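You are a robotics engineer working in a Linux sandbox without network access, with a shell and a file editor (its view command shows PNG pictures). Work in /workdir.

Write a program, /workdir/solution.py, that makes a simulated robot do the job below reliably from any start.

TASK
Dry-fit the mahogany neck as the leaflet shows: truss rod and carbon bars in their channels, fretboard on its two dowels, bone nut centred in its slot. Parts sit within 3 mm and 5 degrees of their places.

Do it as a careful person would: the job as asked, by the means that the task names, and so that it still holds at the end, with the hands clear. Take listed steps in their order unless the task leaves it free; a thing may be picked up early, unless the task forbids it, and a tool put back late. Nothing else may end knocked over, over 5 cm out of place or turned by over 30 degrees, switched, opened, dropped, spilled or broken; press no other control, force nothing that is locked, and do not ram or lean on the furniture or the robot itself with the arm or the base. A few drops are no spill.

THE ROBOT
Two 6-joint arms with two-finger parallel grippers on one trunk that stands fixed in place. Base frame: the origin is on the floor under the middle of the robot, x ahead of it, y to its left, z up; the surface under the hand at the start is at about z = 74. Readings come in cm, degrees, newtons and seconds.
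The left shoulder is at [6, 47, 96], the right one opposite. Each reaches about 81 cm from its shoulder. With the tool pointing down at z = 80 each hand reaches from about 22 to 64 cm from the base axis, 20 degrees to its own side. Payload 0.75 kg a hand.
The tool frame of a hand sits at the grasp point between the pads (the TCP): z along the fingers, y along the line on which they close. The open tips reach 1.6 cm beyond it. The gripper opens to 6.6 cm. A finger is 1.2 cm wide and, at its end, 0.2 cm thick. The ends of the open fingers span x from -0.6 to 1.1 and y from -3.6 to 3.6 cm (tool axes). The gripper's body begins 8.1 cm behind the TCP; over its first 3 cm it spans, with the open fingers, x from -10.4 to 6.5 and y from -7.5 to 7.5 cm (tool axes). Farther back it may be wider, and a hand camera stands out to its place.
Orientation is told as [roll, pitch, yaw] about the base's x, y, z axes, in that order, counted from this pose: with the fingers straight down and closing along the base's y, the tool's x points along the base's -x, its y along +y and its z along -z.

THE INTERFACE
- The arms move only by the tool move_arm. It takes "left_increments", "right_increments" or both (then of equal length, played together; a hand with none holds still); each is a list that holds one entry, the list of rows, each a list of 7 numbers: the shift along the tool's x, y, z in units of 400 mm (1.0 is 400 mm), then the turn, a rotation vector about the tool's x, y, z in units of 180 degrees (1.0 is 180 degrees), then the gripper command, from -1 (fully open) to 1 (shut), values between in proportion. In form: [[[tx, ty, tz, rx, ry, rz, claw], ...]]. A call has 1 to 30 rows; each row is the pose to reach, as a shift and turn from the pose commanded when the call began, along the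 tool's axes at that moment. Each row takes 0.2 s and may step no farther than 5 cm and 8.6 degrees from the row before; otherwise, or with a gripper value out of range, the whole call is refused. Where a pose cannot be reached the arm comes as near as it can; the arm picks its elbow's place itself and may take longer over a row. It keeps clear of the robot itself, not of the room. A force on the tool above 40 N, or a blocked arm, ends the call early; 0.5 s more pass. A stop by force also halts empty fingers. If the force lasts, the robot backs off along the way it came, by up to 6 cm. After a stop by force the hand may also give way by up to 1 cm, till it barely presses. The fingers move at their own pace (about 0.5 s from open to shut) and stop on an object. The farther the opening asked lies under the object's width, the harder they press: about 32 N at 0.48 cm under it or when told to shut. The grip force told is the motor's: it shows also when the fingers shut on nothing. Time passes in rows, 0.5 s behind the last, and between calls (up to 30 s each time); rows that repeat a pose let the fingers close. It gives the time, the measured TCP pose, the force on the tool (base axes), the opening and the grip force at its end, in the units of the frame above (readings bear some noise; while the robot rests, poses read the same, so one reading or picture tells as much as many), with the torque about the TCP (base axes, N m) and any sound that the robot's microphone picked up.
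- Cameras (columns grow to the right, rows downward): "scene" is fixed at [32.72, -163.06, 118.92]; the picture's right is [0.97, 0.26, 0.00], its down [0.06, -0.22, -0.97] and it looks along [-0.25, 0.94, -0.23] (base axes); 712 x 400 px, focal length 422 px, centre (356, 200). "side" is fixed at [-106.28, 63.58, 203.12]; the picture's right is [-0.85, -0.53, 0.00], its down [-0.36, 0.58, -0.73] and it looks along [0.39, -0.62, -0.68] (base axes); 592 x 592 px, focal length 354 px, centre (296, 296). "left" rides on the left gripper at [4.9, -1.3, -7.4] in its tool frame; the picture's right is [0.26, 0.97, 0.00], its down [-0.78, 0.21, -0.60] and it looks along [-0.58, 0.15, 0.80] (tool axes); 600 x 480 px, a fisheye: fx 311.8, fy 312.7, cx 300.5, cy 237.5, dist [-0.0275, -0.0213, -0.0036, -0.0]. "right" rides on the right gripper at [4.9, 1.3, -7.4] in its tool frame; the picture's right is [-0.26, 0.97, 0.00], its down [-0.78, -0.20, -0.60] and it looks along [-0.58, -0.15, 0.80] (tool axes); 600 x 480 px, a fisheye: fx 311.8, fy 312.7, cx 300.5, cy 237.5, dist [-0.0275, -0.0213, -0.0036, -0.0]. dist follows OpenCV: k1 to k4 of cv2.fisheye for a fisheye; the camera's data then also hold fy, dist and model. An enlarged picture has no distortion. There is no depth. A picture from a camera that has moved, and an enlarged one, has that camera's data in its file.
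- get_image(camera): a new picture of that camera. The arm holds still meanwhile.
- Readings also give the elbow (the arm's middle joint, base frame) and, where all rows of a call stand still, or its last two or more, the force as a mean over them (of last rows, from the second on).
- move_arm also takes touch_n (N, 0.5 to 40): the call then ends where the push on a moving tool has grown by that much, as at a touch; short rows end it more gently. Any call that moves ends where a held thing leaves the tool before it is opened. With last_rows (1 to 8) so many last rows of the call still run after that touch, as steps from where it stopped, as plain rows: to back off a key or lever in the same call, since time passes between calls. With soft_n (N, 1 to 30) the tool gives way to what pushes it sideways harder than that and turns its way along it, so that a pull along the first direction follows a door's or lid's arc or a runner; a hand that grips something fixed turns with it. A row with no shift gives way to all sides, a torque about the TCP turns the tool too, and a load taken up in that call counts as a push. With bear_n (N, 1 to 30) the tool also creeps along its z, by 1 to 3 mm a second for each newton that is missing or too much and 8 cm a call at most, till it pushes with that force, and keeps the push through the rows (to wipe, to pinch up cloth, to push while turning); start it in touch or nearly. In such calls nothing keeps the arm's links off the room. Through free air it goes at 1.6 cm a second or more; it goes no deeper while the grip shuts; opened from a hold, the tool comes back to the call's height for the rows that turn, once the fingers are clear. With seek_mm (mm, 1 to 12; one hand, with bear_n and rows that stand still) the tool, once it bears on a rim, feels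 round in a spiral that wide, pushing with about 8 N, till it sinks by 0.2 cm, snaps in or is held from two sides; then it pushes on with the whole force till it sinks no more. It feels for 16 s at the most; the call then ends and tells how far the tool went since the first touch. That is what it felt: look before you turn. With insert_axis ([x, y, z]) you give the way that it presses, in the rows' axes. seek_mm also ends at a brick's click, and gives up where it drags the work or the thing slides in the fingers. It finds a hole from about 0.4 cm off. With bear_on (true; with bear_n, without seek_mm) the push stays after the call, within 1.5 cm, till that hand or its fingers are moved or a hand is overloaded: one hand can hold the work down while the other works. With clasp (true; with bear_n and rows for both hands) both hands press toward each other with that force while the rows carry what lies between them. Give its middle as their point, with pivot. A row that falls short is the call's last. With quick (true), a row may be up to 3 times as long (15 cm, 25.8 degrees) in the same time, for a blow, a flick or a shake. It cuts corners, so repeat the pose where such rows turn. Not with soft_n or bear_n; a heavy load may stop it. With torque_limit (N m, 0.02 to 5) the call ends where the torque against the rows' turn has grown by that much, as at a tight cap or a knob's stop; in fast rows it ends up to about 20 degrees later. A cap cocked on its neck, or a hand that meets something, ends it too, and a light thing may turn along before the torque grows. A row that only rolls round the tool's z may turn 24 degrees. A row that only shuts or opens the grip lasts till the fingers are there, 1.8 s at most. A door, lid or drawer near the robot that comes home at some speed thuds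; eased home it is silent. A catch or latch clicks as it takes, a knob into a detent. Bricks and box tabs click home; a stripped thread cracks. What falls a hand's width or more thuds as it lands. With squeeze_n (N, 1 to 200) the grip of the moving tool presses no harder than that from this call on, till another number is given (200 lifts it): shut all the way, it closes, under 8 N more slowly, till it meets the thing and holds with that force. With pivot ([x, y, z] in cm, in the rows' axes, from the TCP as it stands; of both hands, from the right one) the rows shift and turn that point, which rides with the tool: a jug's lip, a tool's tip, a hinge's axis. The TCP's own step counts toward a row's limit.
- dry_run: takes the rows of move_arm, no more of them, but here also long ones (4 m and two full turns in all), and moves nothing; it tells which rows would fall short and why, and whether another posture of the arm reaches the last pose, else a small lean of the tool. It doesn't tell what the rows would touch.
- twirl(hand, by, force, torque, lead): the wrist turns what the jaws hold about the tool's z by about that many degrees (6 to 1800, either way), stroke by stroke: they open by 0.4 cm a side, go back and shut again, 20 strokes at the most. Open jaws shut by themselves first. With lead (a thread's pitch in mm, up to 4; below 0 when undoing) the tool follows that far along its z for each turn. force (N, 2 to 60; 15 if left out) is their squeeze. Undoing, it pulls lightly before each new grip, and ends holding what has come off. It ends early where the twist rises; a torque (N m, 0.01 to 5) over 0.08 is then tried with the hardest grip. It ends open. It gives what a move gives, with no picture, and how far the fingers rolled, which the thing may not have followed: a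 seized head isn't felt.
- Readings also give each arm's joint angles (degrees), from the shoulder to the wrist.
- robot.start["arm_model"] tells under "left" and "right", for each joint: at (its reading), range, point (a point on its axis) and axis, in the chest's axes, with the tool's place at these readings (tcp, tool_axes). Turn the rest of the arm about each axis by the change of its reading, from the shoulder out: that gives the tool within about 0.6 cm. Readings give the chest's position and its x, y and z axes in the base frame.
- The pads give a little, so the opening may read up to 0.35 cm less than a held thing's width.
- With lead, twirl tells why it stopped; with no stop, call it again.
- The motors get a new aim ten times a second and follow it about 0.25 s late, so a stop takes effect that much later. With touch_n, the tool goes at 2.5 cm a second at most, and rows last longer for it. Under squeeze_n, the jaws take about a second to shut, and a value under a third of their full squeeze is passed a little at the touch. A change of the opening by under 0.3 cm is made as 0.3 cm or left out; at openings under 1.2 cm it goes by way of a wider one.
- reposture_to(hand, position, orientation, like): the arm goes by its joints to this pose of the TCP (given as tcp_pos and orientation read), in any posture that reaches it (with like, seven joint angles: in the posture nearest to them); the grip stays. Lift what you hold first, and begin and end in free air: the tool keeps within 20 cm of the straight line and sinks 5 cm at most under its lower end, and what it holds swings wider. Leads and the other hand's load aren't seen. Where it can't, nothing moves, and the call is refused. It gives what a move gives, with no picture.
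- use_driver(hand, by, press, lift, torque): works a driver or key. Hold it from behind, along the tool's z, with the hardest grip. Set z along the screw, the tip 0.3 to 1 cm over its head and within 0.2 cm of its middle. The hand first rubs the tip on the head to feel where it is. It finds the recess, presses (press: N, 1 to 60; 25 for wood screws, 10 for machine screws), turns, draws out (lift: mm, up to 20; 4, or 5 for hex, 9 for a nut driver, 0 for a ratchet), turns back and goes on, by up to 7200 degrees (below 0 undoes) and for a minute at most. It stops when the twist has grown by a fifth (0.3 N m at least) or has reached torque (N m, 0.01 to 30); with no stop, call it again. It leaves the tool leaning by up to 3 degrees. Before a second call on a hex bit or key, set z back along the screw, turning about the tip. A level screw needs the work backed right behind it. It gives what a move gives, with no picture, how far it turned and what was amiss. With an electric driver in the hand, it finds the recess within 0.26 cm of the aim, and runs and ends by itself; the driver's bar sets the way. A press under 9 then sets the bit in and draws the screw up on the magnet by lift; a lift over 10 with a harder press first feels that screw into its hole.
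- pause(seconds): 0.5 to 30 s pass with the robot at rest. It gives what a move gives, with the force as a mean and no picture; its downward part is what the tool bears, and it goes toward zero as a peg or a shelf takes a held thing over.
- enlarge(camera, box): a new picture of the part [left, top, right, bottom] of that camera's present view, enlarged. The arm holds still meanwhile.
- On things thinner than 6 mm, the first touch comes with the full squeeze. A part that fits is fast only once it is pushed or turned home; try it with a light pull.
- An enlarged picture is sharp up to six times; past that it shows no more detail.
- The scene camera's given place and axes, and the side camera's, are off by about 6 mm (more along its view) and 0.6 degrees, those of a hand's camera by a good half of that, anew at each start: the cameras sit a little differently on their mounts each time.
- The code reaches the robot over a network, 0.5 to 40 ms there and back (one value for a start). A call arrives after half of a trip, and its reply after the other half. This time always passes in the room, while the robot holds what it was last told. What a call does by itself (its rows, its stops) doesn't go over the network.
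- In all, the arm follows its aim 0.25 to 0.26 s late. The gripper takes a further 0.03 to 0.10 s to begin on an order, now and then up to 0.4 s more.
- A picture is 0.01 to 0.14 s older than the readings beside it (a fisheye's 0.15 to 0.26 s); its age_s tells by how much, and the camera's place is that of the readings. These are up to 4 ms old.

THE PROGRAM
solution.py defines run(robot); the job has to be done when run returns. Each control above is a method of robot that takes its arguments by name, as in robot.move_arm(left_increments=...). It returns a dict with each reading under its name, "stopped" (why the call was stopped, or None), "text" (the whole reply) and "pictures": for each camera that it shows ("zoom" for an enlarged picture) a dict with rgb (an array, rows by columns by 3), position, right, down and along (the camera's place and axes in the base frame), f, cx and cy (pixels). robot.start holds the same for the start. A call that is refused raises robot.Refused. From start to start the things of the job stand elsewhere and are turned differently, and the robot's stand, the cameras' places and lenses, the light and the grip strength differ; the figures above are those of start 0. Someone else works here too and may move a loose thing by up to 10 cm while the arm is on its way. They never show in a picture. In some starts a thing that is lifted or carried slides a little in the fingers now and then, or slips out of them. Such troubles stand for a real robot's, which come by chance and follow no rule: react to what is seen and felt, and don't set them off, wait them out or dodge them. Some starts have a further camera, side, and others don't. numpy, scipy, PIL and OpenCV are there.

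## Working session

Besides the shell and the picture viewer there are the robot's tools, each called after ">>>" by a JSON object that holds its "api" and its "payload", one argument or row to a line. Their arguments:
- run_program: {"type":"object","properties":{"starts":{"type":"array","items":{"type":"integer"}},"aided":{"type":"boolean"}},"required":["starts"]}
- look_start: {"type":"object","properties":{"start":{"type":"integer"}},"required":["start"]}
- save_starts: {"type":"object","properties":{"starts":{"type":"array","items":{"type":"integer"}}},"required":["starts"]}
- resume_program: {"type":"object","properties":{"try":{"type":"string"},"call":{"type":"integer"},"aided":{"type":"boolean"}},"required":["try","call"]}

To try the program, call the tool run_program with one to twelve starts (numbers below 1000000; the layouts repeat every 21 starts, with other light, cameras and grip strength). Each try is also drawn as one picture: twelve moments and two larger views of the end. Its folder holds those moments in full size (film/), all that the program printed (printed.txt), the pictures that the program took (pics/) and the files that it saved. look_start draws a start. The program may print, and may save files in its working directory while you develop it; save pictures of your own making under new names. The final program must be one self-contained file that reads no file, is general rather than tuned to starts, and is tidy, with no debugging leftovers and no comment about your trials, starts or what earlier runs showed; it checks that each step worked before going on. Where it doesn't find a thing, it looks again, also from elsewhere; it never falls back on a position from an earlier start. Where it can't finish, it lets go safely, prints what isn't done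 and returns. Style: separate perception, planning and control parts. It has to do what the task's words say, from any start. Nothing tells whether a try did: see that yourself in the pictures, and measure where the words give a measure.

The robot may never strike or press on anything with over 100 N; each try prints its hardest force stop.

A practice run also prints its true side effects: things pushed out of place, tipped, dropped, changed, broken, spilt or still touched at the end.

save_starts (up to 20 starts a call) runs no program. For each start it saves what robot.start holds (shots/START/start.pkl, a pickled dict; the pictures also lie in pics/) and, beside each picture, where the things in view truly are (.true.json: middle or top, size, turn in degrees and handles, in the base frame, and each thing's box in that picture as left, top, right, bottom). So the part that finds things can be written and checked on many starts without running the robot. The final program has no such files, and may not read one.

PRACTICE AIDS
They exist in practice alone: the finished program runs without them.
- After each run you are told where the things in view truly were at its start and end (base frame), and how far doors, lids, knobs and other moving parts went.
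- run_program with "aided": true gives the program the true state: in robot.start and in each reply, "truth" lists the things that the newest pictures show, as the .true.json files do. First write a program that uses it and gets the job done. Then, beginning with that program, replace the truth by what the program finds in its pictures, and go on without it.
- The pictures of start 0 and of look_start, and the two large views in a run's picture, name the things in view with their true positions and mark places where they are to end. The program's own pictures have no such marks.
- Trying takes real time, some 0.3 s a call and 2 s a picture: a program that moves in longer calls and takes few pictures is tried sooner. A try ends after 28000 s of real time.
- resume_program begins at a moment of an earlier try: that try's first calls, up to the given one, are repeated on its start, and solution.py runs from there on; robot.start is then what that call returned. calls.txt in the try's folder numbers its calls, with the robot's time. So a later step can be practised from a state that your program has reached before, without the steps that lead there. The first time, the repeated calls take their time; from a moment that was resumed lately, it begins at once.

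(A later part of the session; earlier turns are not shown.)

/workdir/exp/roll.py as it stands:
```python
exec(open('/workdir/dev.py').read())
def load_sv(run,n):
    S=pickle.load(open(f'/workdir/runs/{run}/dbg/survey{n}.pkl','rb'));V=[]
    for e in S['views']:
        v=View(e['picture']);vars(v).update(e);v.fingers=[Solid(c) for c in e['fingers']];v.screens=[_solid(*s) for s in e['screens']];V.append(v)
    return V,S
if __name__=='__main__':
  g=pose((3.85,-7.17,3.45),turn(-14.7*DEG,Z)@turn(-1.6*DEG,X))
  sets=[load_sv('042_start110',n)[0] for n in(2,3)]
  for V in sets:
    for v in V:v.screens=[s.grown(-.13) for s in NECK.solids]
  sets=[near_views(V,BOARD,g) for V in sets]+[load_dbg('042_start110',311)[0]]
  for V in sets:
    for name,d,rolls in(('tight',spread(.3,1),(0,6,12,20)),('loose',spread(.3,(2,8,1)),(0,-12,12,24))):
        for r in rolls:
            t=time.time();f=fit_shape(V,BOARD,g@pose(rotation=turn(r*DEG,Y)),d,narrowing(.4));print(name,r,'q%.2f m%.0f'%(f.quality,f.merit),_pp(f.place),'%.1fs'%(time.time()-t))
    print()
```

```bash
cd /workdir; sed -n 148,192p src/20_models.py; cat d.sh c.sh; cat exp/drops.py exp/drops.txt; cat hooks.py
```

```text
    edges = silhouette(body, BLUE)
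    edges = [edges[abs(edges["tangent"] @ Y) > 0.9]]
    for y, inward in zip(sleeve, (Y, -Y)):
        edges.append(line((-0.27, y, 0.45), (0.27, y, 0.45), inward, BLUE, (Z, 0 * Z)))
        edges.append(mirrored(line((0.3, y, -0.4), (0.3, y, 0.4), inward, BLUE, (X, 0 * X))))
    marks = np.vstack([streak(AZURE, *sleeve, 0.9), probes(BROWN, 0.2, [0], np.linspace(-21, -18.8, 8))])
    return Shape([body, *ends, brass], np.concatenate(edges), [(UPRIGHT, marks)])


BOARD_LENGTH, SCALE_LENGTH, DOTS_X = 47.0, 63.6, 1.22
BOARD_Y = NUT_SLOT[0] - BOARD_LENGTH / 2


def board_half_width(y):
    return np.interp(y, (-BOARD_LENGTH / 2, BOARD_LENGTH / 2), (2.9, 2.15))


def board_shape():
    body = slab([(board_half_width(y), y) for y in (-BOARD_LENGTH / 2, BOARD_LENGTH / 2)], (-0.3, 0.3))
    frets = BOARD_LENGTH / 2 - SCALE_LENGTH * (1 - 2 ** (-np.arange(23) / 12))
    fields = (frets[:-1] + frets[1:]) / 2
    dots = fields[[2, 4, 6, 8, 11, 14, 16, 18]]
    edges = [silhouette(body, ANY), ring((0.22, fields[11], 0.3), 0.29, DARK)]
    edges += [ring((x, y - BOARD_Y, 0.3), 0.35, DARK) for x, y in DOWEL_HOLES]
    edges += [ring((DOTS_X, y, 0.3), 0.29, DARK) for y in dots]
    for y, side in itertools.product(frets[1:], (-1, 1)):
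        edges.append(line((-2, y + side * 0.045, 0.3), (2, y + side * 0.045, 0.3), -side * Y, DARK))
    marks = [probes(BLACK, 1.3, [DOTS_X], dots, [0.3]), probes(BLACK, -1.3, [DOTS_X], [*(dots - 1), *(dots + 1)], [0.3])]
    return Shape([body], np.concatenate(edges), [(UPRIGHT, np.vstack(marks))])


def rest_shape(half_width, spans, top):
    """Two cross bars on a low spine."""
    bars = [box((-half_width, half_width), ys, (0, top)) for ys in (spans, np.negative(spans))]
    across, middle = np.linspace(-half_width + 0.4, half_width - 0.4, 20), np.mean(spans)
    along = np.linspace(2 - middle, middle - 2, 12)
    marks = [probes(BROWN, 1, across, (-middle, middle), [1.2]),
             probes(BROWN, -1, across, np.outer((-1, 1), (middle - 2, middle + 2)).ravel(), [1.2]),
             probes(BROWN, 0.6, (-0.8, 0.8), along, [0.6]), probes(BROWN, -0.6, (-1.6, 1.6), along, [0.6])]
    solids = [*bars, box((-1.1, 1.1), (-middle, middle), (0, 0.65))]
    return Shape(solids, np.concatenate([silhouette(solid, -BLUE) for solid in solids]), [(UPRIGHT, np.vstack(marks))])


def block_shape():
    inner, outer = np.linspace(-4, 4, 9), (-5.3, 5.3)
#!/bin/bash
# d.sh run start kindpattern [n]
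grep -E "DROP|Setb|HALT|NOWAY|Error|(found|measure|plan) ($3)" runs/$1_start$2/out.txt | sed -E 's/^\[ *([0-9]+) (c[0-9]+) [0-9]+s\]/\1 \2/; s/sup ([^/]*)[^(]*/\1 /; s/([[ (-])0\./\1./g; s/measure /m /; s/ d \[.*\] w/ w/; s/(truss|carbon) //; s/fretboard/B/; s/ y \[[^]]*\] q.*to / to /; s/Setback: (the )?/! /' | cut -c1-130 | sed -n "${4:-1,30}p"
#!/bin/bash
# c.sh run start pattern : compact log lines
grep -E "$3" runs/$1_start$2/out.txt | sed -E 's/^\[ *([0-9]+) (c[0-9]+) [0-9]+s\]/\1 \2/; s/sup ([^/]*)[^(]*/\1 /; s/^ +land[^s]*//; s/ +sank//g; s/([[ (-])0\./\1./g; s/measure /m /; s/ d \[.*\] w/ w/' | cut -c1-${4:-160}
# dev: let go of the rod / board on the way, to practise the recovery
_ST=int(os.getcwd().split('start')[-1])
_PLAN=json_plan=eval(open('/workdir/exp/drops.txt').read()).get(_ST,([],[]))
_Q={ROD_KIND:list(_PLAN[0]),BOARD_KIND:list(_PLAN[1])};_CNT=[0]
_send0=Hand.send
def _send(self,commands,claws=None,**limit):
    p=self.held
    if not p:
        if not self.partner.held:_CNT[0]=0
        return _send0(self,commands,claws,**limit)
    _CNT[0]+=1;q=_Q.get(p.kind)
    if q and claws is None and not limit and q[0][0]==_CNT[0]:
        _,share=q.pop(0);C=np.array(commands)
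        if _CNT[0]==2:
            c=origin(C@p.hold)[:,:2];d=norm(c-c[0]);k=max(0,int(np.argmax(d>=share*d[-1]))-1)
        else:k=int(share*len(C))
        C=np.concatenate([C,[C[-1]]*4])[:k+4];o=float(np.clip(1-2*(p.width+.8)/FULL_OPENING,-1,1))
        _send0(self,list(C),[1.]*k+[o]*4);_say('DROP',p.kind.name,_CNT[0],share,'tip',_l(point(self.tool,TIP)))
        _send0(self,list(shifted(self.command,np.outer([.5,1,1.5,2],Z))),[o]*4);self.grip(0);self.stopped=True
        raise Trouble('the held thing left the tool (injected)')
    return _send0(self,commands,claws,**limit)
Hand.send=_send
_seat0=Fitter.seat
def _seat(self,hand,goal):
    q=_Q.get(hand.held.kind)
    if q and q[0][0]=='short':goal=shifted(goal,-q.pop(0)[1]*Y)
    return _seat0(self,hand,goal)
Fitter.seat=_seat
Fitter.PATIENCE=9
{154:([('short',.6)],[]),
175:([(4,.9)],[]),
148:([('short',1.5)],[(2,.5),(4,.9)]),
131:([(3,.5)],[(2,.25),(2,.6)]),
128:([(2,.5)],[(2,.7)]),
129:([(2,.85)],[(2,.4),(3,.5)]),
126:([(2,.7)],[(2,.6)]),
132:([(2,1.),(4,.3)],[(2,.45)]),
134:([('short',3.)],[(2,.7)]),
135:([(2,.93)],[(2,.3),(2,.8)]),
139:([(4,.4),(3,.2)],[(2,1.),(4,.3)]),
143:([(2,.3)],[(2,.85)])}
import sys,pickle,time,os,traceback
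sys.stdout=open('out.txt','w',buffering=1)
np.set_printoptions(precision=2,suppress=True,linewidth=200)
cv2.setNumThreads(1)
try:
    import ctypes
        for _n in('scipy_openblas_set_num_threads64_','scipy_openblas_set_num_threads','openblas_set_num_threads'):
            if hasattr(ctypes.CDLL(_l),_n):getattr(ctypes.CDLL(_l),_n)(1)
except Exception as _e:print(_e)
T0=time.time();os.makedirs('dbg',exist_ok=True);NOTE=[0]
def _l(v,n=2):return '['+' '.join('%g'%(round(x,n)+0) for x in np.ravel(v))+']'
def _tw(t):return _l(t[:3])+_l(t[3:]/DEG,1)
def _pp(p):return '(%.2f %.2f %.2f) y%.1f p%.1f r%.1f'%(*origin(p),np.arctan2(-p[0,1],p[1,1])/DEG,np.arcsin(p[2,1].clip(-1,1))/DEG,np.arcsin(-p[2,0].clip(-1,1))/DEG) if p is not None else 'None'
def _vd(v):return vars(v)|dict(screens=[(s.corners,s.planes) for s in v.screens],fingers=[f.corners for f in v.fingers])
def _say(*a):
    if LAND[0]:print();LAND[0]=0
    print(f'[{NOTE[0]:3d} c{CALLS[0]} {time.time()-T0:.0f}s]',*a)
def _note(self,kind,*a):
    if kind=='land':
        k,m=a
        if k==0:print('      land',end='')
        print(' %.0f'%(abs(m[:,:2]).max()*100)+'/%.0f'%(m[np.abs(m[:,2]).argmax(),2]*100),end='');LAND[0]=1;return
    if kind=='sank':print('   sank %.0fN%s'%(a[0],_l(a[1])),end='');LAND[0]=1;return
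    if kind=='state':
        pickle.dump(dict(hands=[{k:v for k,v in vars(h).items() if k not in('robot','partner','linkage','calibration','held')}|dict(cal={k:v for k,v in vars(h.calibration).items() if k!='linkage'}) for h in self.hands],parts=[(p.place,p.goal) for p in self.parts],leaflet=self.leaflet.corners,stands=[self.stands.get(s) for s in(BLOCK,ROD_REST,BOARD_REST)],surveys=self.surveys),open(f'dbg/state_{CALLS[0]}.pkl','wb'));return
    if kind=='noway':
        h,G=a;_say('NOWAY',h.side,'q',(h.q/DEG).round(),'other',(h.partner.q/DEG).round(),[(h.calibration.joints(g)/DEG).round().tolist() for g in G[:2]],origin(G[0]) if G else '');return
    if LAND[0]:print();LAND[0]=0
    NOTE[0]+=1
    if kind in('look','first'):
        hand,views,fit=a[:3];t=tw(twist_between(np.eye(4),fit.place,origin(hand.tool)))
        _say(f'  {kind} {hand.side} n{len(views)} sup {fit.support:.2f}/{fit.count} x {fit.cross_support:.2f}/{fit.cross_count} d',t,np.round(a[3:],2),'eye',views[0].eye.round(0))
    elif kind in('measure','inspect'):
        hand,views,fit,p=a;k=p if kind=='inspect' else p.kind
        d=_tw(twist_between(p.place,fit.place,origin(p.place))) if kind=='measure' else ''
        _say(f'{kind} {k.name} sup {fit.support:.2f}/{fit.count} x {fit.cross_support:.2f}/{fit.cross_count}',_pp(fit.place),'d',d,'w %.2f'%hand.opening,_true(k,fit.place))
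        pickle.dump(dict(views=[_vd(v) for v in views],place=fit.place,kind=k.name,guess=getattr(p,'place',None)),open(f'dbg/{NOTE[0]:03d}.pkl','wb'))
    elif kind=='side':
        V,g=a;o=[]
        for ys in (np.arange(-17,-8.,.5),np.arange(17,8.,-.5)):o+=['%.1f/%.1f'%(black_share(V,carry(g,[(0,y,.3) for y in ys]))[0],black_share(V,carry(g,[(x,y,.5) for y in ys for x in(-.18,.18)]))[1])]
        _say('OFFSETS side',*o,_true(BAR_KIND,g));pickle.dump(dict(views=[_vd(v) for v in V],place=g,kind=BAR_KIND.name,guess=None),open(f'dbg/{NOTE[0]:03d}.pkl','wb'))
    elif kind=='mount':_say('mount',_tw(a[0]),a[1:])
    elif kind=='found':_say('found',a[0].kind.name,_pp(a[0].place))
    elif kind=='candidate':_say('  cand',a[0].name,'%.2f q%.2f/%d'%(a[1],a[2].quality,a[2].count),_pp(a[2].place))
    elif kind=='plan':
        p,t=a
        if not t.hand:return _say('plan',p.kind.name,'NONE')
        g=t.grasp['tool'];J=t.hand.calibration.joints
        _say('plan',p.kind.name,t.hand.side,'cost %.1f'%t.cost,'tip',_l(point(g,TIP)),'z',_l(g[:3,2]),'y',_l(g[:3,1]),'q',_l(J(t.start@g)/DEG,0),_l(J(t.goal@g)/DEG,0),'to',_pp(t.goal).split(' p')[0])
    elif kind=='gripped':_say('gripped %.2f %.0fN'%(a[0].opening,a[0].squeeze))
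    elif kind=='sunk':
        h,p,g,stop=a;_say('sunk stop %.2f'%stop,'by readings',(carry(h.tool@p.hold,p.kind.marks)-carry(g,p.kind.marks)).round(2).tolist())
    elif kind=='offsets':
        p,o=a;_say('OFFSETS' if p.hold is not None else 'hover',*map(_l,o))
    elif kind=='halt':_say('HALT',a[0].side,(a[1]['stopped'] or '')[11:95],a[1][a[0].side+'_ft_force'],[k for k in a[1] if 'reach' in k],'tip',_l(point(a[0].tool,TIP)))
    else:_say(kind,*a)
LAND=[0];CALLS=[0]
Workshop.note=_note;Hand.note=_note;Fitter.PATIENCE=6
class _Robot:
    def __init__(s,r):s._r=r;s.start=r.start;s.Refused=r.Refused
    def __getattr__(s,n):
        CALLS[0]+=1;f=getattr(s._r,n)
        def g(**k):
            r=f(**k);t=r.get('truth')
            if t and r.get('pictures'):_truth(t)
            return r
        return g
TR={};NECK0=[]
def _truth(t):
    t=t['things'] if isinstance(t,dict) else t
    for nm in('truss rod','carbon bar','black dowel','dotted fretboard','top nut','mahogany neck'):
        L=[e for e in t if e['name'].endswith(nm)]
        if L:TR[nm]=(CALLS[0],L)
    if not NECK0 and 'mahogany neck' in TR:NECK0.append(TR['mahogany neck'][1][0])
def _true(k,place):
    L=[v for n,v in TR.items() if n.endswith(k.name)]
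    if not L or 'mahogany neck' not in TR:return ''
    n=TR['mahogany neck'][1][0];c=np.array(n['centre']);R=turn(-(n['yaw']+90)*DEG,Z)
    P=[(R@(e['centre']-c)+(0,0,c[2]-74),e) for e in L[0][1]];p,e=min(P,key=lambda x:norm(x[0]-origin(place)))
    m=c-NECK0[0]['centre']
    return 'T%s y%d t%d'%(_l(p,1),e['yaw']-n['yaw'],e['tilt'])+(' old' if CALLS[0]-L[0][0]>3 else '')+(' NECK%s %d'%(_l(m,1),n['yaw']-NECK0[0]['yaw']) if abs(m).max()>.15 or n['yaw']!=NECK0[0]['yaw'] else '')
_run=run
_init=Workshop.__init__;_stock0=Workshop.take_stock
def _resume(path):
    "dev: continue from a pickled state (file runs/RUN/dbg/state_CALL.pkl)"
    S=pickle.load(open(path,'rb'));CALLS[0]=int(path.split('_')[-1][:-4])
    def init(self,robot):
        robot.start=pickle.load(open(os.path.dirname(path)+'/start.pkl','rb'));_init(self,robot)
        for h,d in zip(self.hands,S['hands']):vars(h.calibration).update(d.pop('cal'));vars(h).update(d)
        for p,(a,b) in zip(self.parts,S['parts']):p.place,p.goal=a,b
        self.leaflet=Solid(S['leaflet']);self.stands={s:p for s,p in zip((BLOCK,ROD_REST,BOARD_REST),S['stands']) if p is not None};self.surveys=S['surveys']
    def stock(self):Workshop.take_stock=_stock0
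    Workshop.__init__=init;Workshop.take_stock=stock
def run(robot):
    robot=_Robot(robot)
    if robot.start.get('truth'):_truth(robot.start['truth'])
    if 'arm_model' not in robot.start or CALLS[0] or os.path.exists('/workdir/resume.txt'):_resume(open('/workdir/resume.txt').read().strip())
    else:pickle.dump(robot.start,open('dbg/start.pkl','wb'))
    try:_run(robot)
    except Exception:print();print(traceback.format_exc())
    _say('END')
_survey0=Workshop.survey
def _survey(self):
    V=_survey0(self)
    pickle.dump(dict(views=[_vd(v) for v in V],mounting=[h.calibration.mounting() for h in self.hands],parts=[(p.place,p.goal) for p in self.parts]),open(f'dbg/survey{self.surveys}.pkl','wb'))
    return V
Workshop.survey=_survey
```

```bash
cd /workdir; ./d.sh 043 154 'fret' 1,60
```

```text
28 c120 found B (11.99 -13.24 1.66) y3.7 p-.0 r6.5
242 c902 m B .97 (11.04 -13.47 1.70) y-1.6 p0.1 r0.3 w 2.98 T[11 -13.5 1.7] y-2 t0
245 c916 m B .83 (9.95 -13.52 1.68) y-3.3 p-.0 r0.4 w 2.98 T[10.9 -13.6 1.7] y-3 t0
248 c936 m B .96 (9.68 -13.48 1.76) y-8.2 p-.0 r1.1 w 6.60 T[9.6 -13.5 1.7] y-8 t0
251 c951 m B .95 (9.52 -13.49 1.74) y-9.0 p-.1 r1.3 w 6.60 T[9.4 -13.5 1.7] y-9 t0
252 c951 plan B right cost 12.3 tip [-.01 -22.36 -.81] z [.22 .17 -.96] to (.00 -12.49 3.85) y-22.0
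254 c956 m B .93 (9.40 -13.39 1.73) y-8.9 p0.4 r0.4 w 6.60 T[9.4 -13.5 1.7] y-9 t0
256 c995 HALT right row 6 (right hand): the held thing left the tool; the commanded pose is now the meas [4.7, -5.3, 6.7] [] tip [
! right arm stopped: stopped in row 6 (right hand): the held thing left the tool; the commanded pose is now the measured one.
257 c997 HALT right row 4 (right hand): the force on the tool changed by as much as was asked; the comma [2.8, -1.5, 2.0] [] tip [
277 c1096 found B None
! B was not found.
302 c1198 found B None
! B was not found.
327 c1301 found B None
! B was not found.
352 c1404 found B None
! B was not found.
377 c1507 found B None
! B was not found.
402 c1611 found B None
! B was not found.
427 c1717 found B None
! B was not found.
452 c1823 found B None
! B was not found.
```

```bash
cd /workdir; export OPENBLAS_NUM_THREADS=1; ls runs/043_start154/ runs/043_start154/film | head -40; grep -E "cand fret" runs/043_start154/out.txt | tail -12; cat exp/idb.py; sed -n '/^\[254/,/^\[258/p' runs/043_start154/out.txt | cut -c1-250
```

```text
runs/043_start154/:
calls.txt
dbg
film
film.png
out.txt
pics
printed.txt
solution.py

runs/043_start154/film:
00_0s.png
01_54s.png
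02_111s.png
03_268s.png
04_422s.png
05_654s.png
06_902s.png
07_1115s.png
08_1379s.png
09_1888s.png
10_2349s.png
11_2785s.png
[374 c1507 2815s]   cand fretboard 0.54 q0.29/1682 (-1.19 -30.76 4.34) y-13.4 p-3.5 r0.2
[375 c1507 2815s]   cand fretboard 0.40 q0.35/2470 (2.41 -14.93 3.16) y-13.7 p-4.9 r-20.6
[376 c1507 2815s]   cand fretboard 0.38 q0.28/2664 (2.57 -14.59 3.00) y-13.6 p-2.7 r11.5
[399 c1611 2988s]   cand fretboard 0.69 q0.28/2372 (2.81 -15.09 2.95) y-14.0 p-4.6 r-22.2
[400 c1611 2988s]   cand fretboard 0.41 q0.18/2636 (0.54 -14.69 4.18) y-4.9 p-0.9 r0.1
[401 c1611 2988s]   cand fretboard 0.41 q0.18/2827 (3.64 -15.19 4.17) y-18.0 p-1.4 r0.2
[424 c1717 3163s]   cand fretboard 0.69 q0.26/2208 (2.87 -15.07 2.79) y-13.8 p-4.3 r-29.9
[425 c1717 3163s]   cand fretboard 0.37 q0.16/2845 (3.59 -15.14 4.19) y-18.0 p-0.1 r-0.1
[426 c1717 3163s]   cand fretboard 0.34 q0.18/2450 (0.53 -14.65 3.93) y-4.9 p-1.9 r0.0
[449 c1823 3328s]   cand fretboard 0.98 q0.49/2571 (2.57 -14.94 3.47) y-13.9 p-5.1 r9.6
[450 c1823 3328s]   cand fretboard 0.80 q0.36/2643 (2.55 -14.82 3.22) y-13.9 p-3.9 r13.6
[451 c1823 3328s]   cand fretboard 0.70 q0.23/2178 (2.71 -15.00 3.11) y-13.1 p-3.0 r-29.7
exec(open('/workdir/exp/roll.py').read().split("if __name__")[0])
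class W(Workshop):
    def __init__(s):
        s.parts=[Part(k) for k in KINDS for _ in k.goals];s.stands={};s.leaflet=leaflet_solid(np.array([(17,-35,0),(17,35,0)]))
    def solids(s,*wo):
        things=[(sh,p) for sh,p in((NECK,pose()),*s.stands.items()) if sh not in wo]+[(p.shape,p.place) for p in s.parts if p.place is not None and p not in wo]
        return [x for sh,p in things for x in sh.solids_at(p)]
    def note(s,k,*a):
        if k=='candidate':print('  cand %.2f q%.2f'%(a[1],a[2].quality),_pp(a[2].place))
for a in sys.argv[1:]:
    run,n=a.split(':');V,S=load_sv(run,int(n));w=W()
    for v in V:v.screens=NECK.solids[:3]
    c=Chart(V);t=time.time();print(a,_pp(w.identify(BOARD_KIND,c,V,None)),'%.0fs'%(time.time()-t))
[254 c956 1776s] measure fretboard sup 0.93/1663 x 0.91/1183 (9.40 -13.39 1.73) y-8.9 p0.4 r0.4 d [-0.12 0.1 0][0.3 -0.9 0.1] w 6.60 T[9.4 -13.5 1.7] y-9 t0
      land 39/-86 41/42 2/6      land 3/-20 2/-20 7/-16 6/-16 6/-16 11/-15 5/-16 6/-16 4/-14 4/-13 6/-16 6/-17 6/-16 9/-16 4/-17 4/-16 6/-17 5/-16 5/-16 4/-17 4/-17 2/-15 8/-14 16/-17 7/-15 11/-17 12/-16 6/-16 5/-15 7/-16 6/-16 3/-13
[255 c992 1824s] gripped 5.55 32N
[256 c995 1836s] HALT right row 6 (right hand): the held thing left the tool; the commanded pose is now the meas [4.7, -5.3, 6.7] [] tip [-3.02 -35.03 4.78]
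Setback: the right arm stopped: stopped in row 6 (right hand): the held thing left the tool; the commanded pose is now the measured one.
[257 c997 1840s] HALT right row 4 (right hand): the force on the tool changed by as much as was asked; the comma [2.8, -1.5, 2.0] [] tip [-2.49 -35.56 5.04]
[258 c1013 1860s]   look right n3 sup 0.62/878 x 0.88/16 d [ 0.04 -0.01  0.04  0.02  0.11  0.  ] [0.18] eye [ -1. -26.  26.]
```

View /workdir/runs/043_start154/film.png

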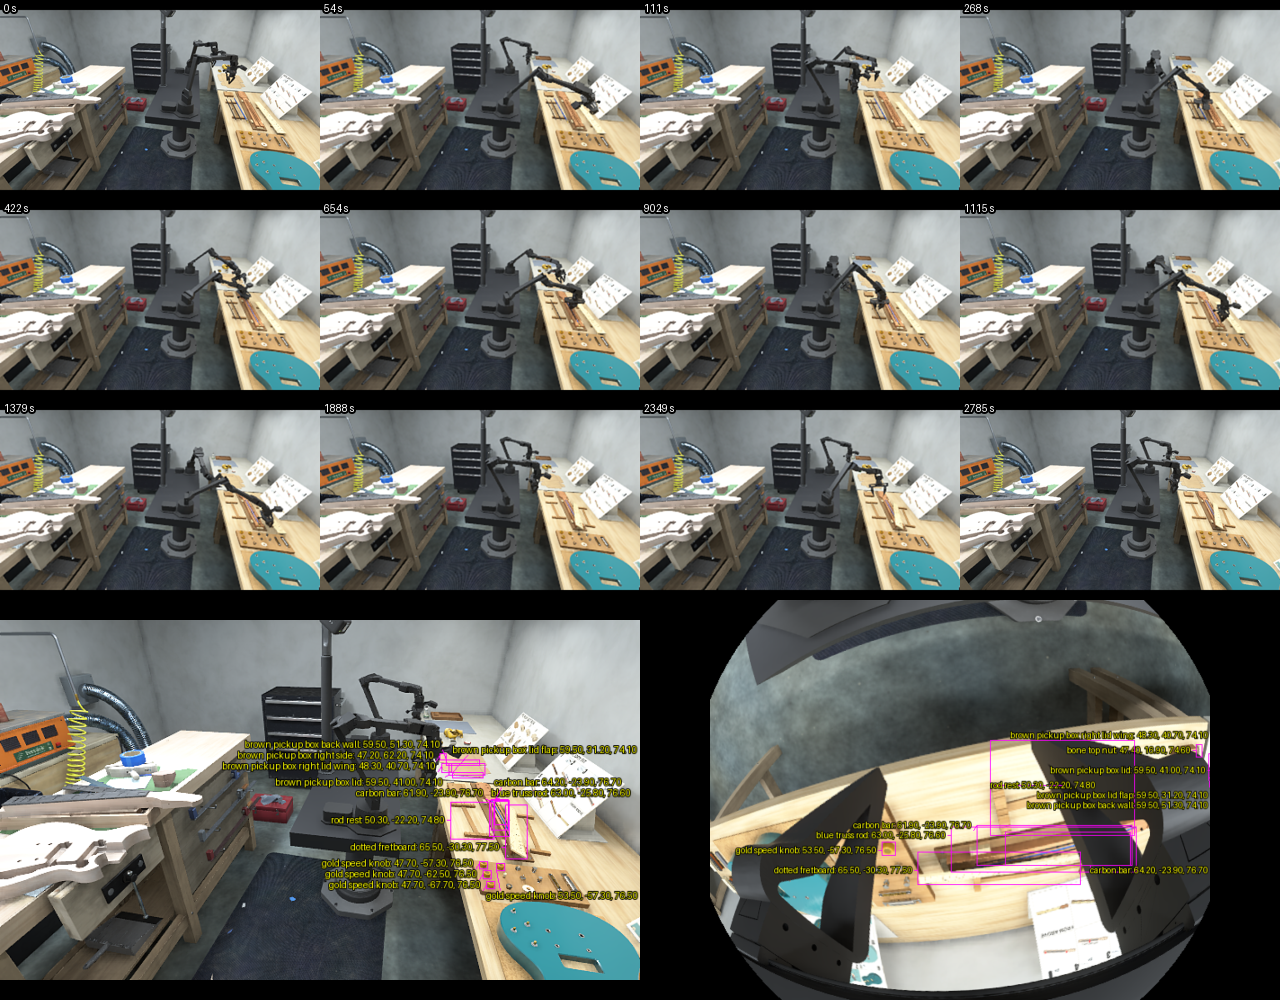

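```bash
cd /workdir; cat slips.py | head -30; grep -l "held thing left" runs/0[34]*/out.txt | tr '\n' ' '
```

```text
import glob,re,sys
for f in sorted(glob.glob('runs/0[3-9][0-9]_start*/out.txt')):
    run=f.split('/')[1]
    if int(run[:3])<int(sys.argv[1]):continue
    L=[l.rstrip() for l in open(f) if not re.match(r'\s+(land|sank)',l) and '  look' not in l and '  cand' not in l]
    if not any('plan ' in l for l in L):continue
    kind=None;n=0
    for i,l in enumerate(L):
        m=re.search(r'\] plan (truss rod|carbon bar|dowel|fretboard|nut)',l)
        if m:kind=m.group(1)
        if l.startswith('Setback') and ('left the tool' in l or 'lost its' in l):
            prev=L[i-1][L[i-1].find('tip'):] if 'HALT' in L[i-1] else 'lost'
            before=L[i-2 if 'HALT' in L[i-1] else i-1]
            nxt=next((x for x in L[i:] if re.search(r'(measure|inspect) '+kind,x)),'')
            print(run,kind,prev,'after',before[before.find(']')+2:][:16],'->',nxt[nxt.find(' T[' ):] if nxt else None, '|',L[-2][:20])
runs/035_start2/out.txt runs/035_start5/out.txt runs/037_start80/out.txt runs/038_start101/out.txt runs/038_start90/out.txt runs/039_start106/out.txt runs/039_start109/out.txt runs/039_start114/out.txt runs/039_start122/out.txt runs/042_start110/out.txt runs/042_start127/out.txt runs/043_start126/out.txt runs/043_start128/out.txt runs/043_start129/out.txt runs/043_start131/out.txt runs/043_start132/out.txt runs/043_start134/out.txt runs/043_start135/out.txt runs/043_start139/out.txt runs/043_start143/out.txt runs/043_start148/out.txt runs/043_start154/out.txt runs/043_start175/out.txt 
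```

```bash
cd /workdir; python3 slips.py 35 | grep -v 043_ | cut -c1-170; python3 slips.py 43 | cut -c1-170
```

```text
035_start16 fretboard lost after gripped 0.00 26N ->  T[13 0.5 1.7] y-15 t0 | Not fitted: fretboar
035_start16 fretboard lost after gripped 0.00 26N ->  T[15.7 -0.1 1.2] y-16 t2 | Not fitted: fretboar
035_start16 fretboard lost after gripped 0.00 24N -> None | Not fitted: fretboar
035_start17 fretboard lost after gripped 0.00 26N -> None | Not fitted: fretboar
035_start2 fretboard tip [10.1 -8.21 4.04] after gripped 5.09 33N ->  T[9.1 -7.9 1.7] y-5 t0 | Not fitted: fretboar
035_start2 fretboard tip [1.55 -8.07 6.33] after gripped 5.23 33N -> None | Not fitted: fretboar
035_start5 fretboard tip [4.21 -8.14 6.14] after gripped 5.30 24N ->  T[11.7 -6.3 1.7] y-11 t0 | Not fitted: fretboar
035_start5 fretboard lost after gripped 0.00 18N ->  T[14.4 -6.8 1.7] y-11 t0 | Not fitted: fretboar
035_start5 fretboard lost after gripped 0.00 18N -> None | Not fitted: fretboar
037_start80 fretboard tip [-14.13 -7.88 4.4] after gripped 4.97 28N ->  T[-14.2 -8 1.9] y-3 t0 | All parts are seated
038_start101 truss rod tip [-9.78 -8.15 4.17] after gripped 0.52 33N ->  T[-9.9 -8.2 1.8] y-2 t0 | Not fitted: fretboar
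038_start101 fretboard tip [-7.19 -16.08 6.2] after gripped 5.27 33N -> None | Not fitted: fretboar
038_start90 truss rod tip [-0.78 -10.62 4.84] after measure truss ro ->  T[-0.1 -10.7 2.6] y0 t0 | 
039_start106 truss rod tip [-0.63 -10.43 6.69] after gripped 0.53 25N ->  T[-7.1 -9.1 1.4] y-3 t2 | Not fitted: truss ro
039_start106 truss rod tip [0.17 -10.16 5.19] after measure truss ro ->  T[0.4 -10.7 3.6] y0 t0 | Not fitted: truss ro
039_start109 truss rod tip [-5.07 -10.68 6.28] after gripped 0.53 33N ->  T[-10.3 -11.1 1.8] y-3 t0 | All parts are seated
039_start109 truss rod tip [-9.98 -10.69 4.47] after gripped 0.53 33N ->  T[-10.3 -11.3 1.8] y-3 t0 | All parts are seated
039_start119 nut lost after gripped 0.00 22N ->  T[-20.8 1.7 0.2] y177 t90 | All parts are seated
039_start122 fretboard tip [0.05 -8.57 5.29] after gripped 4.98 28N ->  T[-1.6 -8.3 3.5] y0 t8 | All parts are seated
042_start110 fretboard tip [-5.76 -15.59 7.87] after gripped 5.29 24N ->  T[3.8 -7.2 3.1] y-14 t12 | Not fitted: fretboar
042_start110 fretboard tip [-0.74 -9.97 4.01] after hover [0.2 -0.09 -> None | Not fitted: fretboar
042_start127 truss rod tip [-0.07 -10.29 5.57] after measure truss ro ->  T[0 -10.9 2.6] y0 t0 | Not fitted: truss ro
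042_start133 dowel lost after gripped 0.00 19N ->  T[-14.5 18.2 0.3] y20 t90 | Not fitted: fretboar
043_start126 truss rod lost after DROP truss rod 2 ->  T[-8.8 -12.6 0.4] y1 t0 | All parts are seated
043_start126 fretboard lost after DROP fretboard 2 ->  T[9 -8.3 1.7] y0 t0 | All parts are seated
043_start128 truss rod lost after DROP truss rod 2 ->  T[-10.2 -5.2 1.8] y7 t76 | Not fitted: fretboar
043_start128 fretboard lost after DROP fretboard 2 -> None | Not fitted: fretboar
043_start129 truss rod lost after DROP truss rod 2 ->  T[-6.5 -8.7 0.4] y1 t0 | All parts are seated
043_start129 fretboard lost after DROP fretboard 2 ->  T[11.9 -10.9 1.7] y4 t0 | All parts are seated
043_start129 fretboard lost after DROP fretboard 3 ->  T[-0.6 -8.6 3.8] y1 t10 | All parts are seated
043_start131 truss rod lost after DROP truss rod 3 ->  T[0 -11 2.6] y0 t0 | All parts are seated
043_start131 fretboard lost after DROP fretboard 2 ->  T[9.6 -7.3 2] y-8 t7 | All parts are seated
043_start131 fretboard lost after DROP fretboard 2 ->  T[1.6 -6.8 3.7] y-8 t6 | All parts are seated
043_start132 truss rod lost after DROP truss rod 2 ->  T[-6.1 -9.5 0.4] y0 t0 | All parts are seated
043_start132 fretboard lost after DROP fretboard 2 ->  T[7.4 -7.5 1.7] y3 t7 | All parts are seated
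043_start134 fretboard lost after DROP fretboard 2 -> None | Not fitted: fretboar
043_start135 truss rod lost after DROP truss rod 2 ->  T[-7 -10.2 0.4] y2 t90 | 
043_start139 truss rod lost after DROP truss rod 4 ->  T[0 -11 2.6] y0 t0 | Not fitted: fretboar
043_start139 fretboard lost after DROP fretboard 2 -> None | Not fitted: fretboar
043_start143 truss rod lost after DROP truss rod 2 ->  T[-10.1 -8.5 1.8] y-2 t76 | 
043_start148 fretboard lost after DROP fretboard 2 ->  T[13.2 -0.5 1.3] y-19 t2 | Not fitted: fretboar
043_start148 fretboard tip [-0.13 -7.95 4.43] after measure fretboar ->  T[-6.6 -9.4 2.2] y0 t20 | Not fitted: fretboar
043_start154 fretboard tip [-3.02 -35.03 4.78] after gripped 5.55 32N -> None | Not fitted: fretboar
043_start175 truss rod lost after DROP truss rod 4 ->  T[0 -10.9 2.6] y0 t0 | Not fitted: fretboar
043_start175 fretboard lost after gripped 0.00 22N ->  T[11 -13 1.7] y-11 t0 | Not fitted: fretboar
```

```bash
cd /workdir; ./c.sh 043 128 'DROP|Setb|(found|measure|plan) truss|gripped|OFFS' 170 | head -24; echo; ./c.sh 043 143 'DROP|Setb|(found|measure|plan) truss|gripped' 170 | head -16;
```

```text
26 c108 found truss rod (-10.17 -5.21 1.90) y6.9 p0.1 r0.1
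46 c137 plan truss rod right cost .4 tip [0 0 -.02] z [0 0 -1] y [1 0 0] q [32 42 82 0 55 116] [22 54 57 -1 69 113] to (.00 -10.38 2.65) y-.0
50 c153 m truss rod 1.00 (-10.20 -5.09 1.88) y6.9 p0.1 r0.4 w 3.39 T[-10.1 -5.2 1.8] y7 t0
51 c161 gripped .53 24N
51 c163 DROP truss rod 2 .5 tip [.02 -11.04 6.69]
Setback: the held thing left the tool (injected).
71 c264 found truss rod (-10.16 -5.25 1.84) y6.9 p0.2 r-.9
91 c294 plan truss rod right cost .4 tip [0 0 -.02] z [0 0 -1] y [1 0 0] q [32 41 84 -1 53 117] [22 54 57 -1 68 113] to (.00 -10.38 2.65) y-.0
95 c310 m truss rod .82 (-10.19 -5.05 1.77) y6.9 p0.1 r-1.1 w 3.39 T[-10.2 -5.2 1.8] y7 t76
96 c316 gripped .87 24N
100 c331 m truss rod .59 (-.30 -11.20 5.24) y-.2 p-2.6 r0.1 w .87 T[-.3 -11.2 5.3] y0 t78
104 c347 m truss rod .61 (-.33 -10.79 4.42) y-.1 p-2.2 r-1.0 w .87 T[-.4 -10.8 4.5] y0 t79
109 c367 m truss rod .56 (-.19 -11.01 3.77) y-.5 p-2.3 r-2.5 w .84 T[-.2 -10.7 3.8] y0 t89
110 c367 OFFSETS [.03 -.67 .25] [-.34 -.63 1.88]
114 c381 m truss rod .50 (-.07 -9.92 3.38) y-.5 p-.7 r-3.7 w .84 T[-.1 -9.8 3.5] y0 t90
Setback: the truss rod is not where it should be.
118 c396 m truss rod .67 (-10.56 -4.38 3.86) y7.0 p2.2 r-1.8 w .84 T[-10.5 -4.5 3.8] y7 t92
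138 c500 found truss rod (-10.30 -5.11 1.73) y6.7 p0.1 r-1.6
158 c529 plan truss rod right cost .4 tip [0 0 -.02] z [0 0 -1] y [1 0 0] q [33 41 85 -1 52 117] [22 54 57 -1 68 113] to (.00 -10.38 2.65) y-.0
162 c545 m truss rod .82 (-10.39 -4.98 1.80) y6.8 p0.1 r-1.7 w 3.39 T[-10.4 -5.1 1.8] y7 t69
163 c557 gripped .87 24N
167 c572 m truss rod .60 (-.35 -11.33 5.12) y0.2 p-2.8 r-.9 w .84 T[-.4 -11.3 5.3] y0 t82
171 c588 m truss rod .63 (-.30 -10.75 4.25) y-.1 p-2.0 r-1.3 w .84 T[-.3 -10.7 4.4] y0 t83
176 c605 m truss rod .58 (-.33 -11.06 3.81) y-.4 p-2.3 r-2.4 w .81 T[-.3 -10.8 3.9] y0 t84

26 c107 found truss rod (-10.14 -8.26 1.92) y-2.3 p-.0 r0.3
46 c137 plan truss rod right cost .4 tip [0 0 -.02] z [0 0 -1] y [1 0 0] q [31 39 89 -5 50 123] [24 53 59 -5 65 114] to (.00 -10.38 2.65) y-.0
50 c152 m truss rod .96 (-10.14 -8.26 1.88) y-2.2 p0.0 r0.6 w 3.40 T[-10.1 -8.2 1.8] y-2 t0
51 c158 gripped .53 32N
51 c160 DROP truss rod 2 .3 tip [-.11 -10.83 6.62]
Setback: the held thing left the tool (injected).
71 c260 found truss rod (-10.22 -8.49 1.89) y-2.3 p-.1 r0.9
91 c291 plan truss rod right cost .4 tip [0 0 -.02] z [0 0 -1] y [1 0 0] q [31 39 89 -5 51 123] [24 53 59 -5 65 114] to (.00 -10.38 2.65) y-.0
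95 c306 m truss rod .81 (-10.11 -8.36 1.74) y-2.2 p0.1 r1.1 w 3.38 T[-10.1 -8.5 1.8] y-2 t76
96 c314 gripped .87 32N
100 c328 m truss rod .64 (-.40 -11.20 5.32) y0.2 p-2.6 r1.6 w .87 T[-.4 -11.3 5.3] y0 t76
104 c343 m truss rod .57 (-.12 -10.95 4.68) y-.6 p-3.0 r-.8 w .87 T[-.1 -10.9 4.6] y0 t74
109 c360 m truss rod .59 (-.10 -10.91 3.84) y-.4 p-1.7 r-.9 w .87 T[-.1 -10.8 3.8] y0 t76
114 c373 m truss rod .57 (-.08 -9.98 3.55) y-.1 p-.2 r-.6 w .83 T[0 -10 3.4] y0 t87
119 c386 m truss rod .54 (-.01 -10.02 3.48) y-.3 p-.4 r-.9 w .83 T[.1 -10 3.4] y0 t88
124 c406 m truss rod .60 (-.15 -10.81 4.49) y-.1 p-1.6 r-1.2 w .82 T[-.1 -10.8 4.4] y0 t87
```

```bash
cd /workdir; ./c.sh 043 128 'DROP|Setb|(found|measure|plan) truss|gripped|OFFS' 170 | sed -n 25,62p
```

```text
177 c605 OFFSETS [-.15 -.72 .3] [-.45 -.69 1.89]
181 c619 m truss rod .58 (-.08 -9.78 3.31) y-.2 p-.2 r-2.9 w .84 T[-.1 -9.8 3.5] y0 t90
182 c619 OFFSETS [.03 .6 .59] [-.14 .6 .71]
186 c633 m truss rod .54 (-.04 -8.46 3.49) y-.4 p-.9 r-4.7 w .84 T[-.1 -9.8 3.5] y0 t90
187 c633 OFFSETS [.14 1.91 .49] [-.12 1.92 1.15]
191 c651 m truss rod .63 (-.32 -10.88 4.32) y0.0 p-1.6 r-1.0 w .84 T[-.3 -12.2 4.5] y0 t94
196 c673 m truss rod .72 (-.28 -11.86 3.27) y0.1 p0.1 r-.2 w .84 T[-.2 -12 3.4] y0 t93
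197 c673 OFFSETS [-.32 -1.48 .67] [-.25 -1.48 .58]
201 c691 m truss rod .51 (-.13 -10.84 4.45) y-.0 p-1.9 r-1.1 w .84 T[-.1 -11 4.5] y0 t93
206 c709 m truss rod .68 (-.08 -10.80 3.36) y-.2 p-.3 r-1.2 w .84 T[-.1 -10.8 3.4] y0 t92
207 c709 OFFSETS [.01 -.43 .61] [-.14 -.43 .8]
211 c723 m truss rod .63 (-.06 -10.36 3.30) y-.1 p0.0 r-1.0 w .84 T[0 -10.4 3.4] y0 t92
212 c723 OFFSETS [-.02 .02 .65] [-.07 .02 .64]
216 c736 m truss rod .68 (-.03 -9.04 3.30) y-.1 p-.1 r-1.4 w .84 T[0 -10.4 3.4] y0 t93
217 c736 OFFSETS [.01 1.34 .59] [-.05 1.34 .69]
221 c756 m truss rod .68 (-.20 -10.75 4.74) y-.5 p-2.2 r-.9 w .84 T[-.2 -12.1 4.8] y0 t93
226 c775 m truss rod .59 (-.21 -10.68 3.79) y-.1 p-1.4 r-1.3 w .84 T[-.1 -12.1 3.9] y0 t93
227 c775 OFFSETS [-.15 -.31 .63] [-.24 -.3 1.58]
231 c789 m truss rod .64 (-.14 -10.27 3.37) y-.1 p-.1 r-1.2 w .84 T[-.1 -11.6 3.4] y0 t94
232 c789 OFFSETS [-.1 .11 .66] [-.16 .11 .76]
236 c803 m truss rod .68 (-.07 -10.23 3.33) y-.2 p-.2 r-1.2 w .84 T[0 -11.5 3.4] y0 t94
237 c803 OFFSETS [.01 .15 .62] [-.12 .15 .73]
241 c821 m truss rod .62 (-.07 -10.76 4.71) y0.2 p-2.5 r-1.1 w .84 T[0 -12 4.8] y0 t95
246 c841 m truss rod .65 (-.09 -10.61 3.42) y0.0 p-.4 r-1.7 w .84 T[0 -11.9 3.4] y0 t93
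247 c841 OFFSETS [-.08 -.23 .63] [-.07 -.23 .88]
251 c854 m truss rod .70 (-.15 -10.40 3.33) y-.3 p-.5 r-1.9 w .84 T[-.1 -11.6 3.4] y0 t93
252 c854 OFFSETS [-.02 -.03 .51] [-.23 -.02 .83]
256 c869 m truss rod .85 (.06 -10.52 3.17) y-.0 p-.4 r-1.7 w 1.65 T[0 -11.7 3.3] y0 t121
257 c869 OFFSETS [.09 -.15 .38] [.06 -.15 .64]
262 c895 m truss rod .75 (-.05 -10.45 3.29) y-.3 p-.5 r-1.7 w 1.99 T[0 -11.7 3.3] y0 t119
Setback: the truss rod is not where it should be.
282 c992 found truss rod (-.02 -11.68 3.27) y0.3 p-.2 r0.2
305 c1036 m truss rod .94 (.06 -11.75 3.12) y-.1 p-.1 r0.3 w 6.61 T[0 -11.7 3.3] y0 t119
306 c1036 OFFSETS [.07 -1.37 .42] [.04 -1.37 .5]
311 c1076 m truss rod .82 (-.07 -11.63 3.18) y-.4 p-.3 r0.3 w 1.99 T[0 -11.6 3.3] y0 t121
312 c1076 OFFSETS [.08 -1.26 .44] [-.19 -1.25 .61]
317 c1115 m truss rod .70 (-.08 -11.61 3.19) y-.4 p-.3 r0.3 w 1.99 T[0 -11.6 3.3] y0 t121
318 c1115 OFFSETS [.08 -1.23 .42] [-.22 -1.23 .65]
```

```bash
cd /workdir; ./c.sh 043 128 'DROP|Setb|(found|measure|plan) truss|gripped|OFFS' 170 | sed -n 63,84p; grep -E "measure truss" runs/043_start134/out.txt | sed -E 's/ d \[.*\] w/ w/' | cut -c1-150; grep -E "OFFSETS" runs/043_start134/out.txt | head -8
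```

```text
323 c1154 m truss rod .75 (-.08 -11.53 3.32) y-.3 p-.6 r0.2 w 1.99 T[0 -11.6 3.3] y0 t121
324 c1154 OFFSETS [.05 -1.15 .45] [-.18 -1.15 .85]
329 c1193 m truss rod .95 (.06 -11.58 3.10) y-.0 p-.2 r0.2 w 1.99 T[0 -11.5 3.3] y0 t121
330 c1193 OFFSETS [.07 -1.2 .38] [.04 -1.2 .51]
Setback: the truss rod is not seated.
350 c1289 found truss rod (.04 -11.56 3.19) y0.1 p0.4 r0.4
370 c1319 plan truss rod right cost 1.2 tip [0 .47 .15] z [0 .34 -.94] y [1 0 0] q [14 50 67 23 61 94] [15 51 66 22 60 95] to (.00 -10.38 2.65) y-.0
374 c1335 m truss rod .89 (.07 -11.58 3.05) y-.0 p-.1 r0.4 w 1.62 T[0 -11.5 3.3] y0 t121
375 c1360 gripped .90 24N
379 c1374 m truss rod .61 (-.23 -11.36 5.10) y0.4 p-2.6 r-1.9 w .87 T[-.4 -10.9 5.6] y0 t131
383 c1390 m truss rod .61 (-.40 -10.59 4.66) y-.8 p-2.0 r-.7 w .87 T[-.5 -10.3 5.1] y-1 t134
388 c1406 m truss rod .67 (-.24 -10.78 3.71) y-.2 p-2.5 r-.5 w .87 T[-.4 -10.4 4.1] y0 t134
389 c1406 OFFSETS [-.17 -.44 .13] [-.29 -.4 1.86]
393 c1419 m truss rod .57 (-.14 -10.27 3.33) y-.1 p0.5 r-.0 w .81 T[-.1 -10.3 3.3] y0 t143
394 c1419 OFFSETS [-.12 .12 .85] [-.16 .12 .53]
398 c1432 m truss rod .58 (-.17 -10.34 3.32) y-.1 p0.3 r0.1 w .81 T[-.1 -10.3 3.3] y0 t146
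399 c1432 OFFSETS [-.13 .04 .76] [-.2 .04 .58]
403 c1451 m truss rod .99 (-.29 -10.76 4.49) y0.2 p-2.4 r-3.4 w .53 T[-.3 -10.7 4.5] y0 t178
408 c1466 m truss rod .89 (-.08 -10.71 3.08) y0.1 p0.2 r-3.6 w .53 T[-.1 -10.7 3.1] y0 t180
409 c1466 OFFSETS [-.07 -.33 .52] [-.03 -.33 .36]
413 c1479 m truss rod .85 (-.11 -10.50 3.05) y0.1 p0.2 r-3.4 w .53 T[-.1 -10.4 3.1] y0 t180
414 c1479 OFFSETS [-.11 -.12 .46] [-.06 -.12 .34]
[ 50 c151 525s] measure truss rod sup 0.98/715 x 1.00/2 (-11.69 -4.55 1.87) y1.0 p0.1 r0.5 w 3.40 T[-11.7 -4.6 1.8] y1 t0
[ 55 c177 558s] measure truss rod sup 0.99/415 x 0.88/26 (-0.49 -13.44 5.36) y-0.0 p-2.3 r0.8 w 0.55 T[-0.5 -13.6 5.4] y0 t2
[ 59 c194 580s] measure truss rod sup 0.95/467 x 0.86/28 (-0.18 -13.75 4.44) y-0.1 p-2.2 r-1.2 w 0.55 T[-0.2 -13.9 4.4] y0 t2
[ 64 c216 619s] measure truss rod sup 0.96/344 x 0.72/18 (-0.07 -13.56 3.73) y-0.3 p-2.0 r-1.9 w 0.55 T[-0.1 -13.7 3.7] y0 t2
[ 69 c230 654s] measure truss rod sup 0.96/239 x 1.00/16 (0.06 -13.27 3.10) y0.0 p-1.1 r-2.0 w 0.55 T[0 -13.5 3.1] y0 t2
[ 74 c246 674s] measure truss rod sup 0.75/382 x 0.55/20 (-0.01 -13.62 2.89) y0.0 p-2.0 r-1.8 w 1.64 T[0 -13.5 2.6] y0 t0
[118 c384 1001s] measure truss rod sup 0.86/293 x 1.00/15 (0.03 -13.41 2.61) y-0.0 p0.1 r-1.6 w 6.59 T[0 -13.5 2.6] y0 t0
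[124 c424 1047s] measure truss rod sup 0.79/274 x 0.94/18 (0.01 -10.56 2.71) y-0.0 p-0.3 r-0.1 w 1.99 T[0 -11.9 2.6] y0 t0
[ 65 c216 619s] OFFSETS [0.05 -0.21 0.33] [-0.14 -0.18 1.72]
[ 70 c230 654s] OFFSETS [0.06 0.1 0.05] [0.08 0.11 0.79]
[ 75 c246 674s] OFFSETS [-0.01 -3.27 -0.51] [0.01 -3.24 0.88]
[119 c384 1001s] OFFSETS [0.06 -3.03 0] [0.03 -3.03 -0.07]
[125 c424 1047s] OFFSETS [0.03 -0.19 -0.06] [0 -0.19 0.15]
[145 c500 1149s] OFFSETS [0.02 -0.24 0.16] [0.07 -0.22 1.12]
[150 c513 1177s] OFFSETS [0.1 -0.06 0.07] [0.12 -0.04 1.15]
[153 c524 1191s] OFFSETS side 1.0/0.5 1.0/0.5 T[-1.2 -8.5 2.7] y0 t0
```

```bash
cd /workdir; ./c.sh 043 148 'DROP|Setb|HALT|(found|measure|plan) fret|gripped [45]' 190 | head -40
```

```text
24 c109 found fretboard (11.97 1.90 1.67) y-1.6 p-.0 r6.8
Setback: the truss rod is not seated.
127 c533 found fretboard (11.91 1.97 1.67) y-1.5 p0.1 r3.0
276 c1033 m fretboard .89 (9.77 2.10 1.70) y6.0 p0.1 r0.8 w 6.61 T[9.8 2.1 1.7] y6 t0
277 c1033 plan fretboard left cost 2.8 tip [-.02 9.53 -.85] z [.1 -.34 -.93] y [-.99 0 -.1] q [-25 66 39 -13 63 -110] [-47 43 85 -16 37 -113] to (-13.07 -9.10 1.90) y-4.4
281 c1052 m fretboard .91 (9.75 2.08 1.65) y5.9 p0.1 r0.6 w 5.81 T[9.8 2.1 1.7] y6 t0
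282 c1060 gripped 4.65 30N
282 c1065 DROP fretboard 2 .5 tip [-7.25 3.19 6.22]
Setback: the held thing left the tool (injected).
282 c1068 DROP fretboard 4 .9 tip [-7.48 3.34 8.17]
300 c1165 found fretboard (13.19 -.59 1.22) y-18.9 p-2.2 r0.6
306 c1176 plan fretboard right cost 4.6 tip [.03 -16.56 -.82] z [-.09 .5 -.86] y [-.99 0 .1] q [25 67 38 28 60 -54] [25 31 116 56 34 -106] to (-12.97 -9.11 1.90) y-4.6
310 c1191 m fretboard .94 (13.18 -.51 1.24) y-18.8 p-2.3 r-.4 w 6.58 T[13.2 -.5 1.3] y-19 t2
311 c1208 gripped 5.49 30N
315 c1223 m fretboard .42 (-11.42 -9.15 4.45) y-8.6 p-6.4 r-.6 w 5.60 T[-10.8 -9.4 4.1] y-10 t8
316 c1229 plan fretboard right cost .9 tip [0 .47 -.03] z [0 .34 -.94] y [1 0 0] q [47 42 85 20 36 129] [38 62 41 17 63 123] to (.00 -8.54 3.40) y-.0
320 c1244 m fretboard .32 (-12.77 -8.94 1.99) y-5.2 p-.0 r-1.5 w 6.54 T[-11.4 -9 1.9] y-9 t0
Setback: the fretboard is not where it should be.
338 c1338 found fretboard (-11.46 -9.10 2.17) y-8.5 p0.0 r1.8
344 c1349 plan fretboard right cost .9 tip [0 .47 -.03] z [0 .34 -.94] y [1 0 0] q [46 43 82 20 39 132] [38 62 41 17 63 123] to (.00 -8.54 3.40) y-.0
348 c1363 m fretboard .93 (-11.44 -9.08 2.05) y-8.5 p-.1 r0.3 w 6.54 T[-11.4 -9 1.9] y-9 t0
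349 c1373 gripped 4.97 30N
353 c1387 m fretboard .93 (-.10 -8.78 5.25) y0.2 p-1.7 r0.4 w 4.97 T[-.1 -8.9 5.2] y0 t2
357 c1402 m fretboard .90 (-.29 -8.30 4.54) y-.9 p-1.4 r-.3 w 4.97 T[-.3 -8.4 4.5] y-1 t2
358 c1407 HALT right row 8 (right hand): the held thing left the tool; the commanded pose is now the meas [4.1, 3.0, -.7] [] tip [-.13 -7.95 4.43]
Setback: the right arm stopped: stopped in row 8 (right hand): the held thing left the tool; the commanded pose is now the measured one.
376 c1508 found fretboard (-6.59 -9.48 2.29) y-.4 p2.2 r-17.6
382 c1518 plan fretboard right cost 1.4 tip [0 .47 -.03] z [0 .34 -.94] y [1 0 0] q [46 43 86 7 22 128] [38 62 41 17 63 123] to (.00 -8.54 3.40) y-.0
386 c1532 m fretboard .96 (-6.64 -9.44 2.26) y-.6 p2.0 r-19.9 w 6.61 T[-6.6 -9.4 2.2] y0 t20
387 c1545 gripped 4.97 30N
391 c1558 m fretboard .92 (-.22 -8.99 4.80) y-.5 p1.8 r0.1 w 4.93 T[-.2 -9.1 4.7] y0 t2
392 c1560 HALT right  [-15.9, -12.9, 8.7] ['right hand out of reach, approached as far as the arm can'] tip [.89 -6.93 11.72]
Setback: the right arm stopped: right hand out of reach, approached as far as the arm can.
393 c1563 HALT right row 7 (right hand): the held thing left the tool; the commanded pose is now the meas [2.8, 2.1, -1.0] [] tip [-6.84 -8.35 3.12]
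411 c1658 found fretboard (-5.57 -7.88 1.60) y-.1 p-.4 r-30.7
417 c1669 plan fretboard NONE
418 c1669 plan fretboard NONE
Setback: the fretboard is out of reach.
436 c1762 found fretboard (-5.60 -7.90 1.61) y-.2 p-.4 r-30.8
442 c1772 plan fretboard NONE
```

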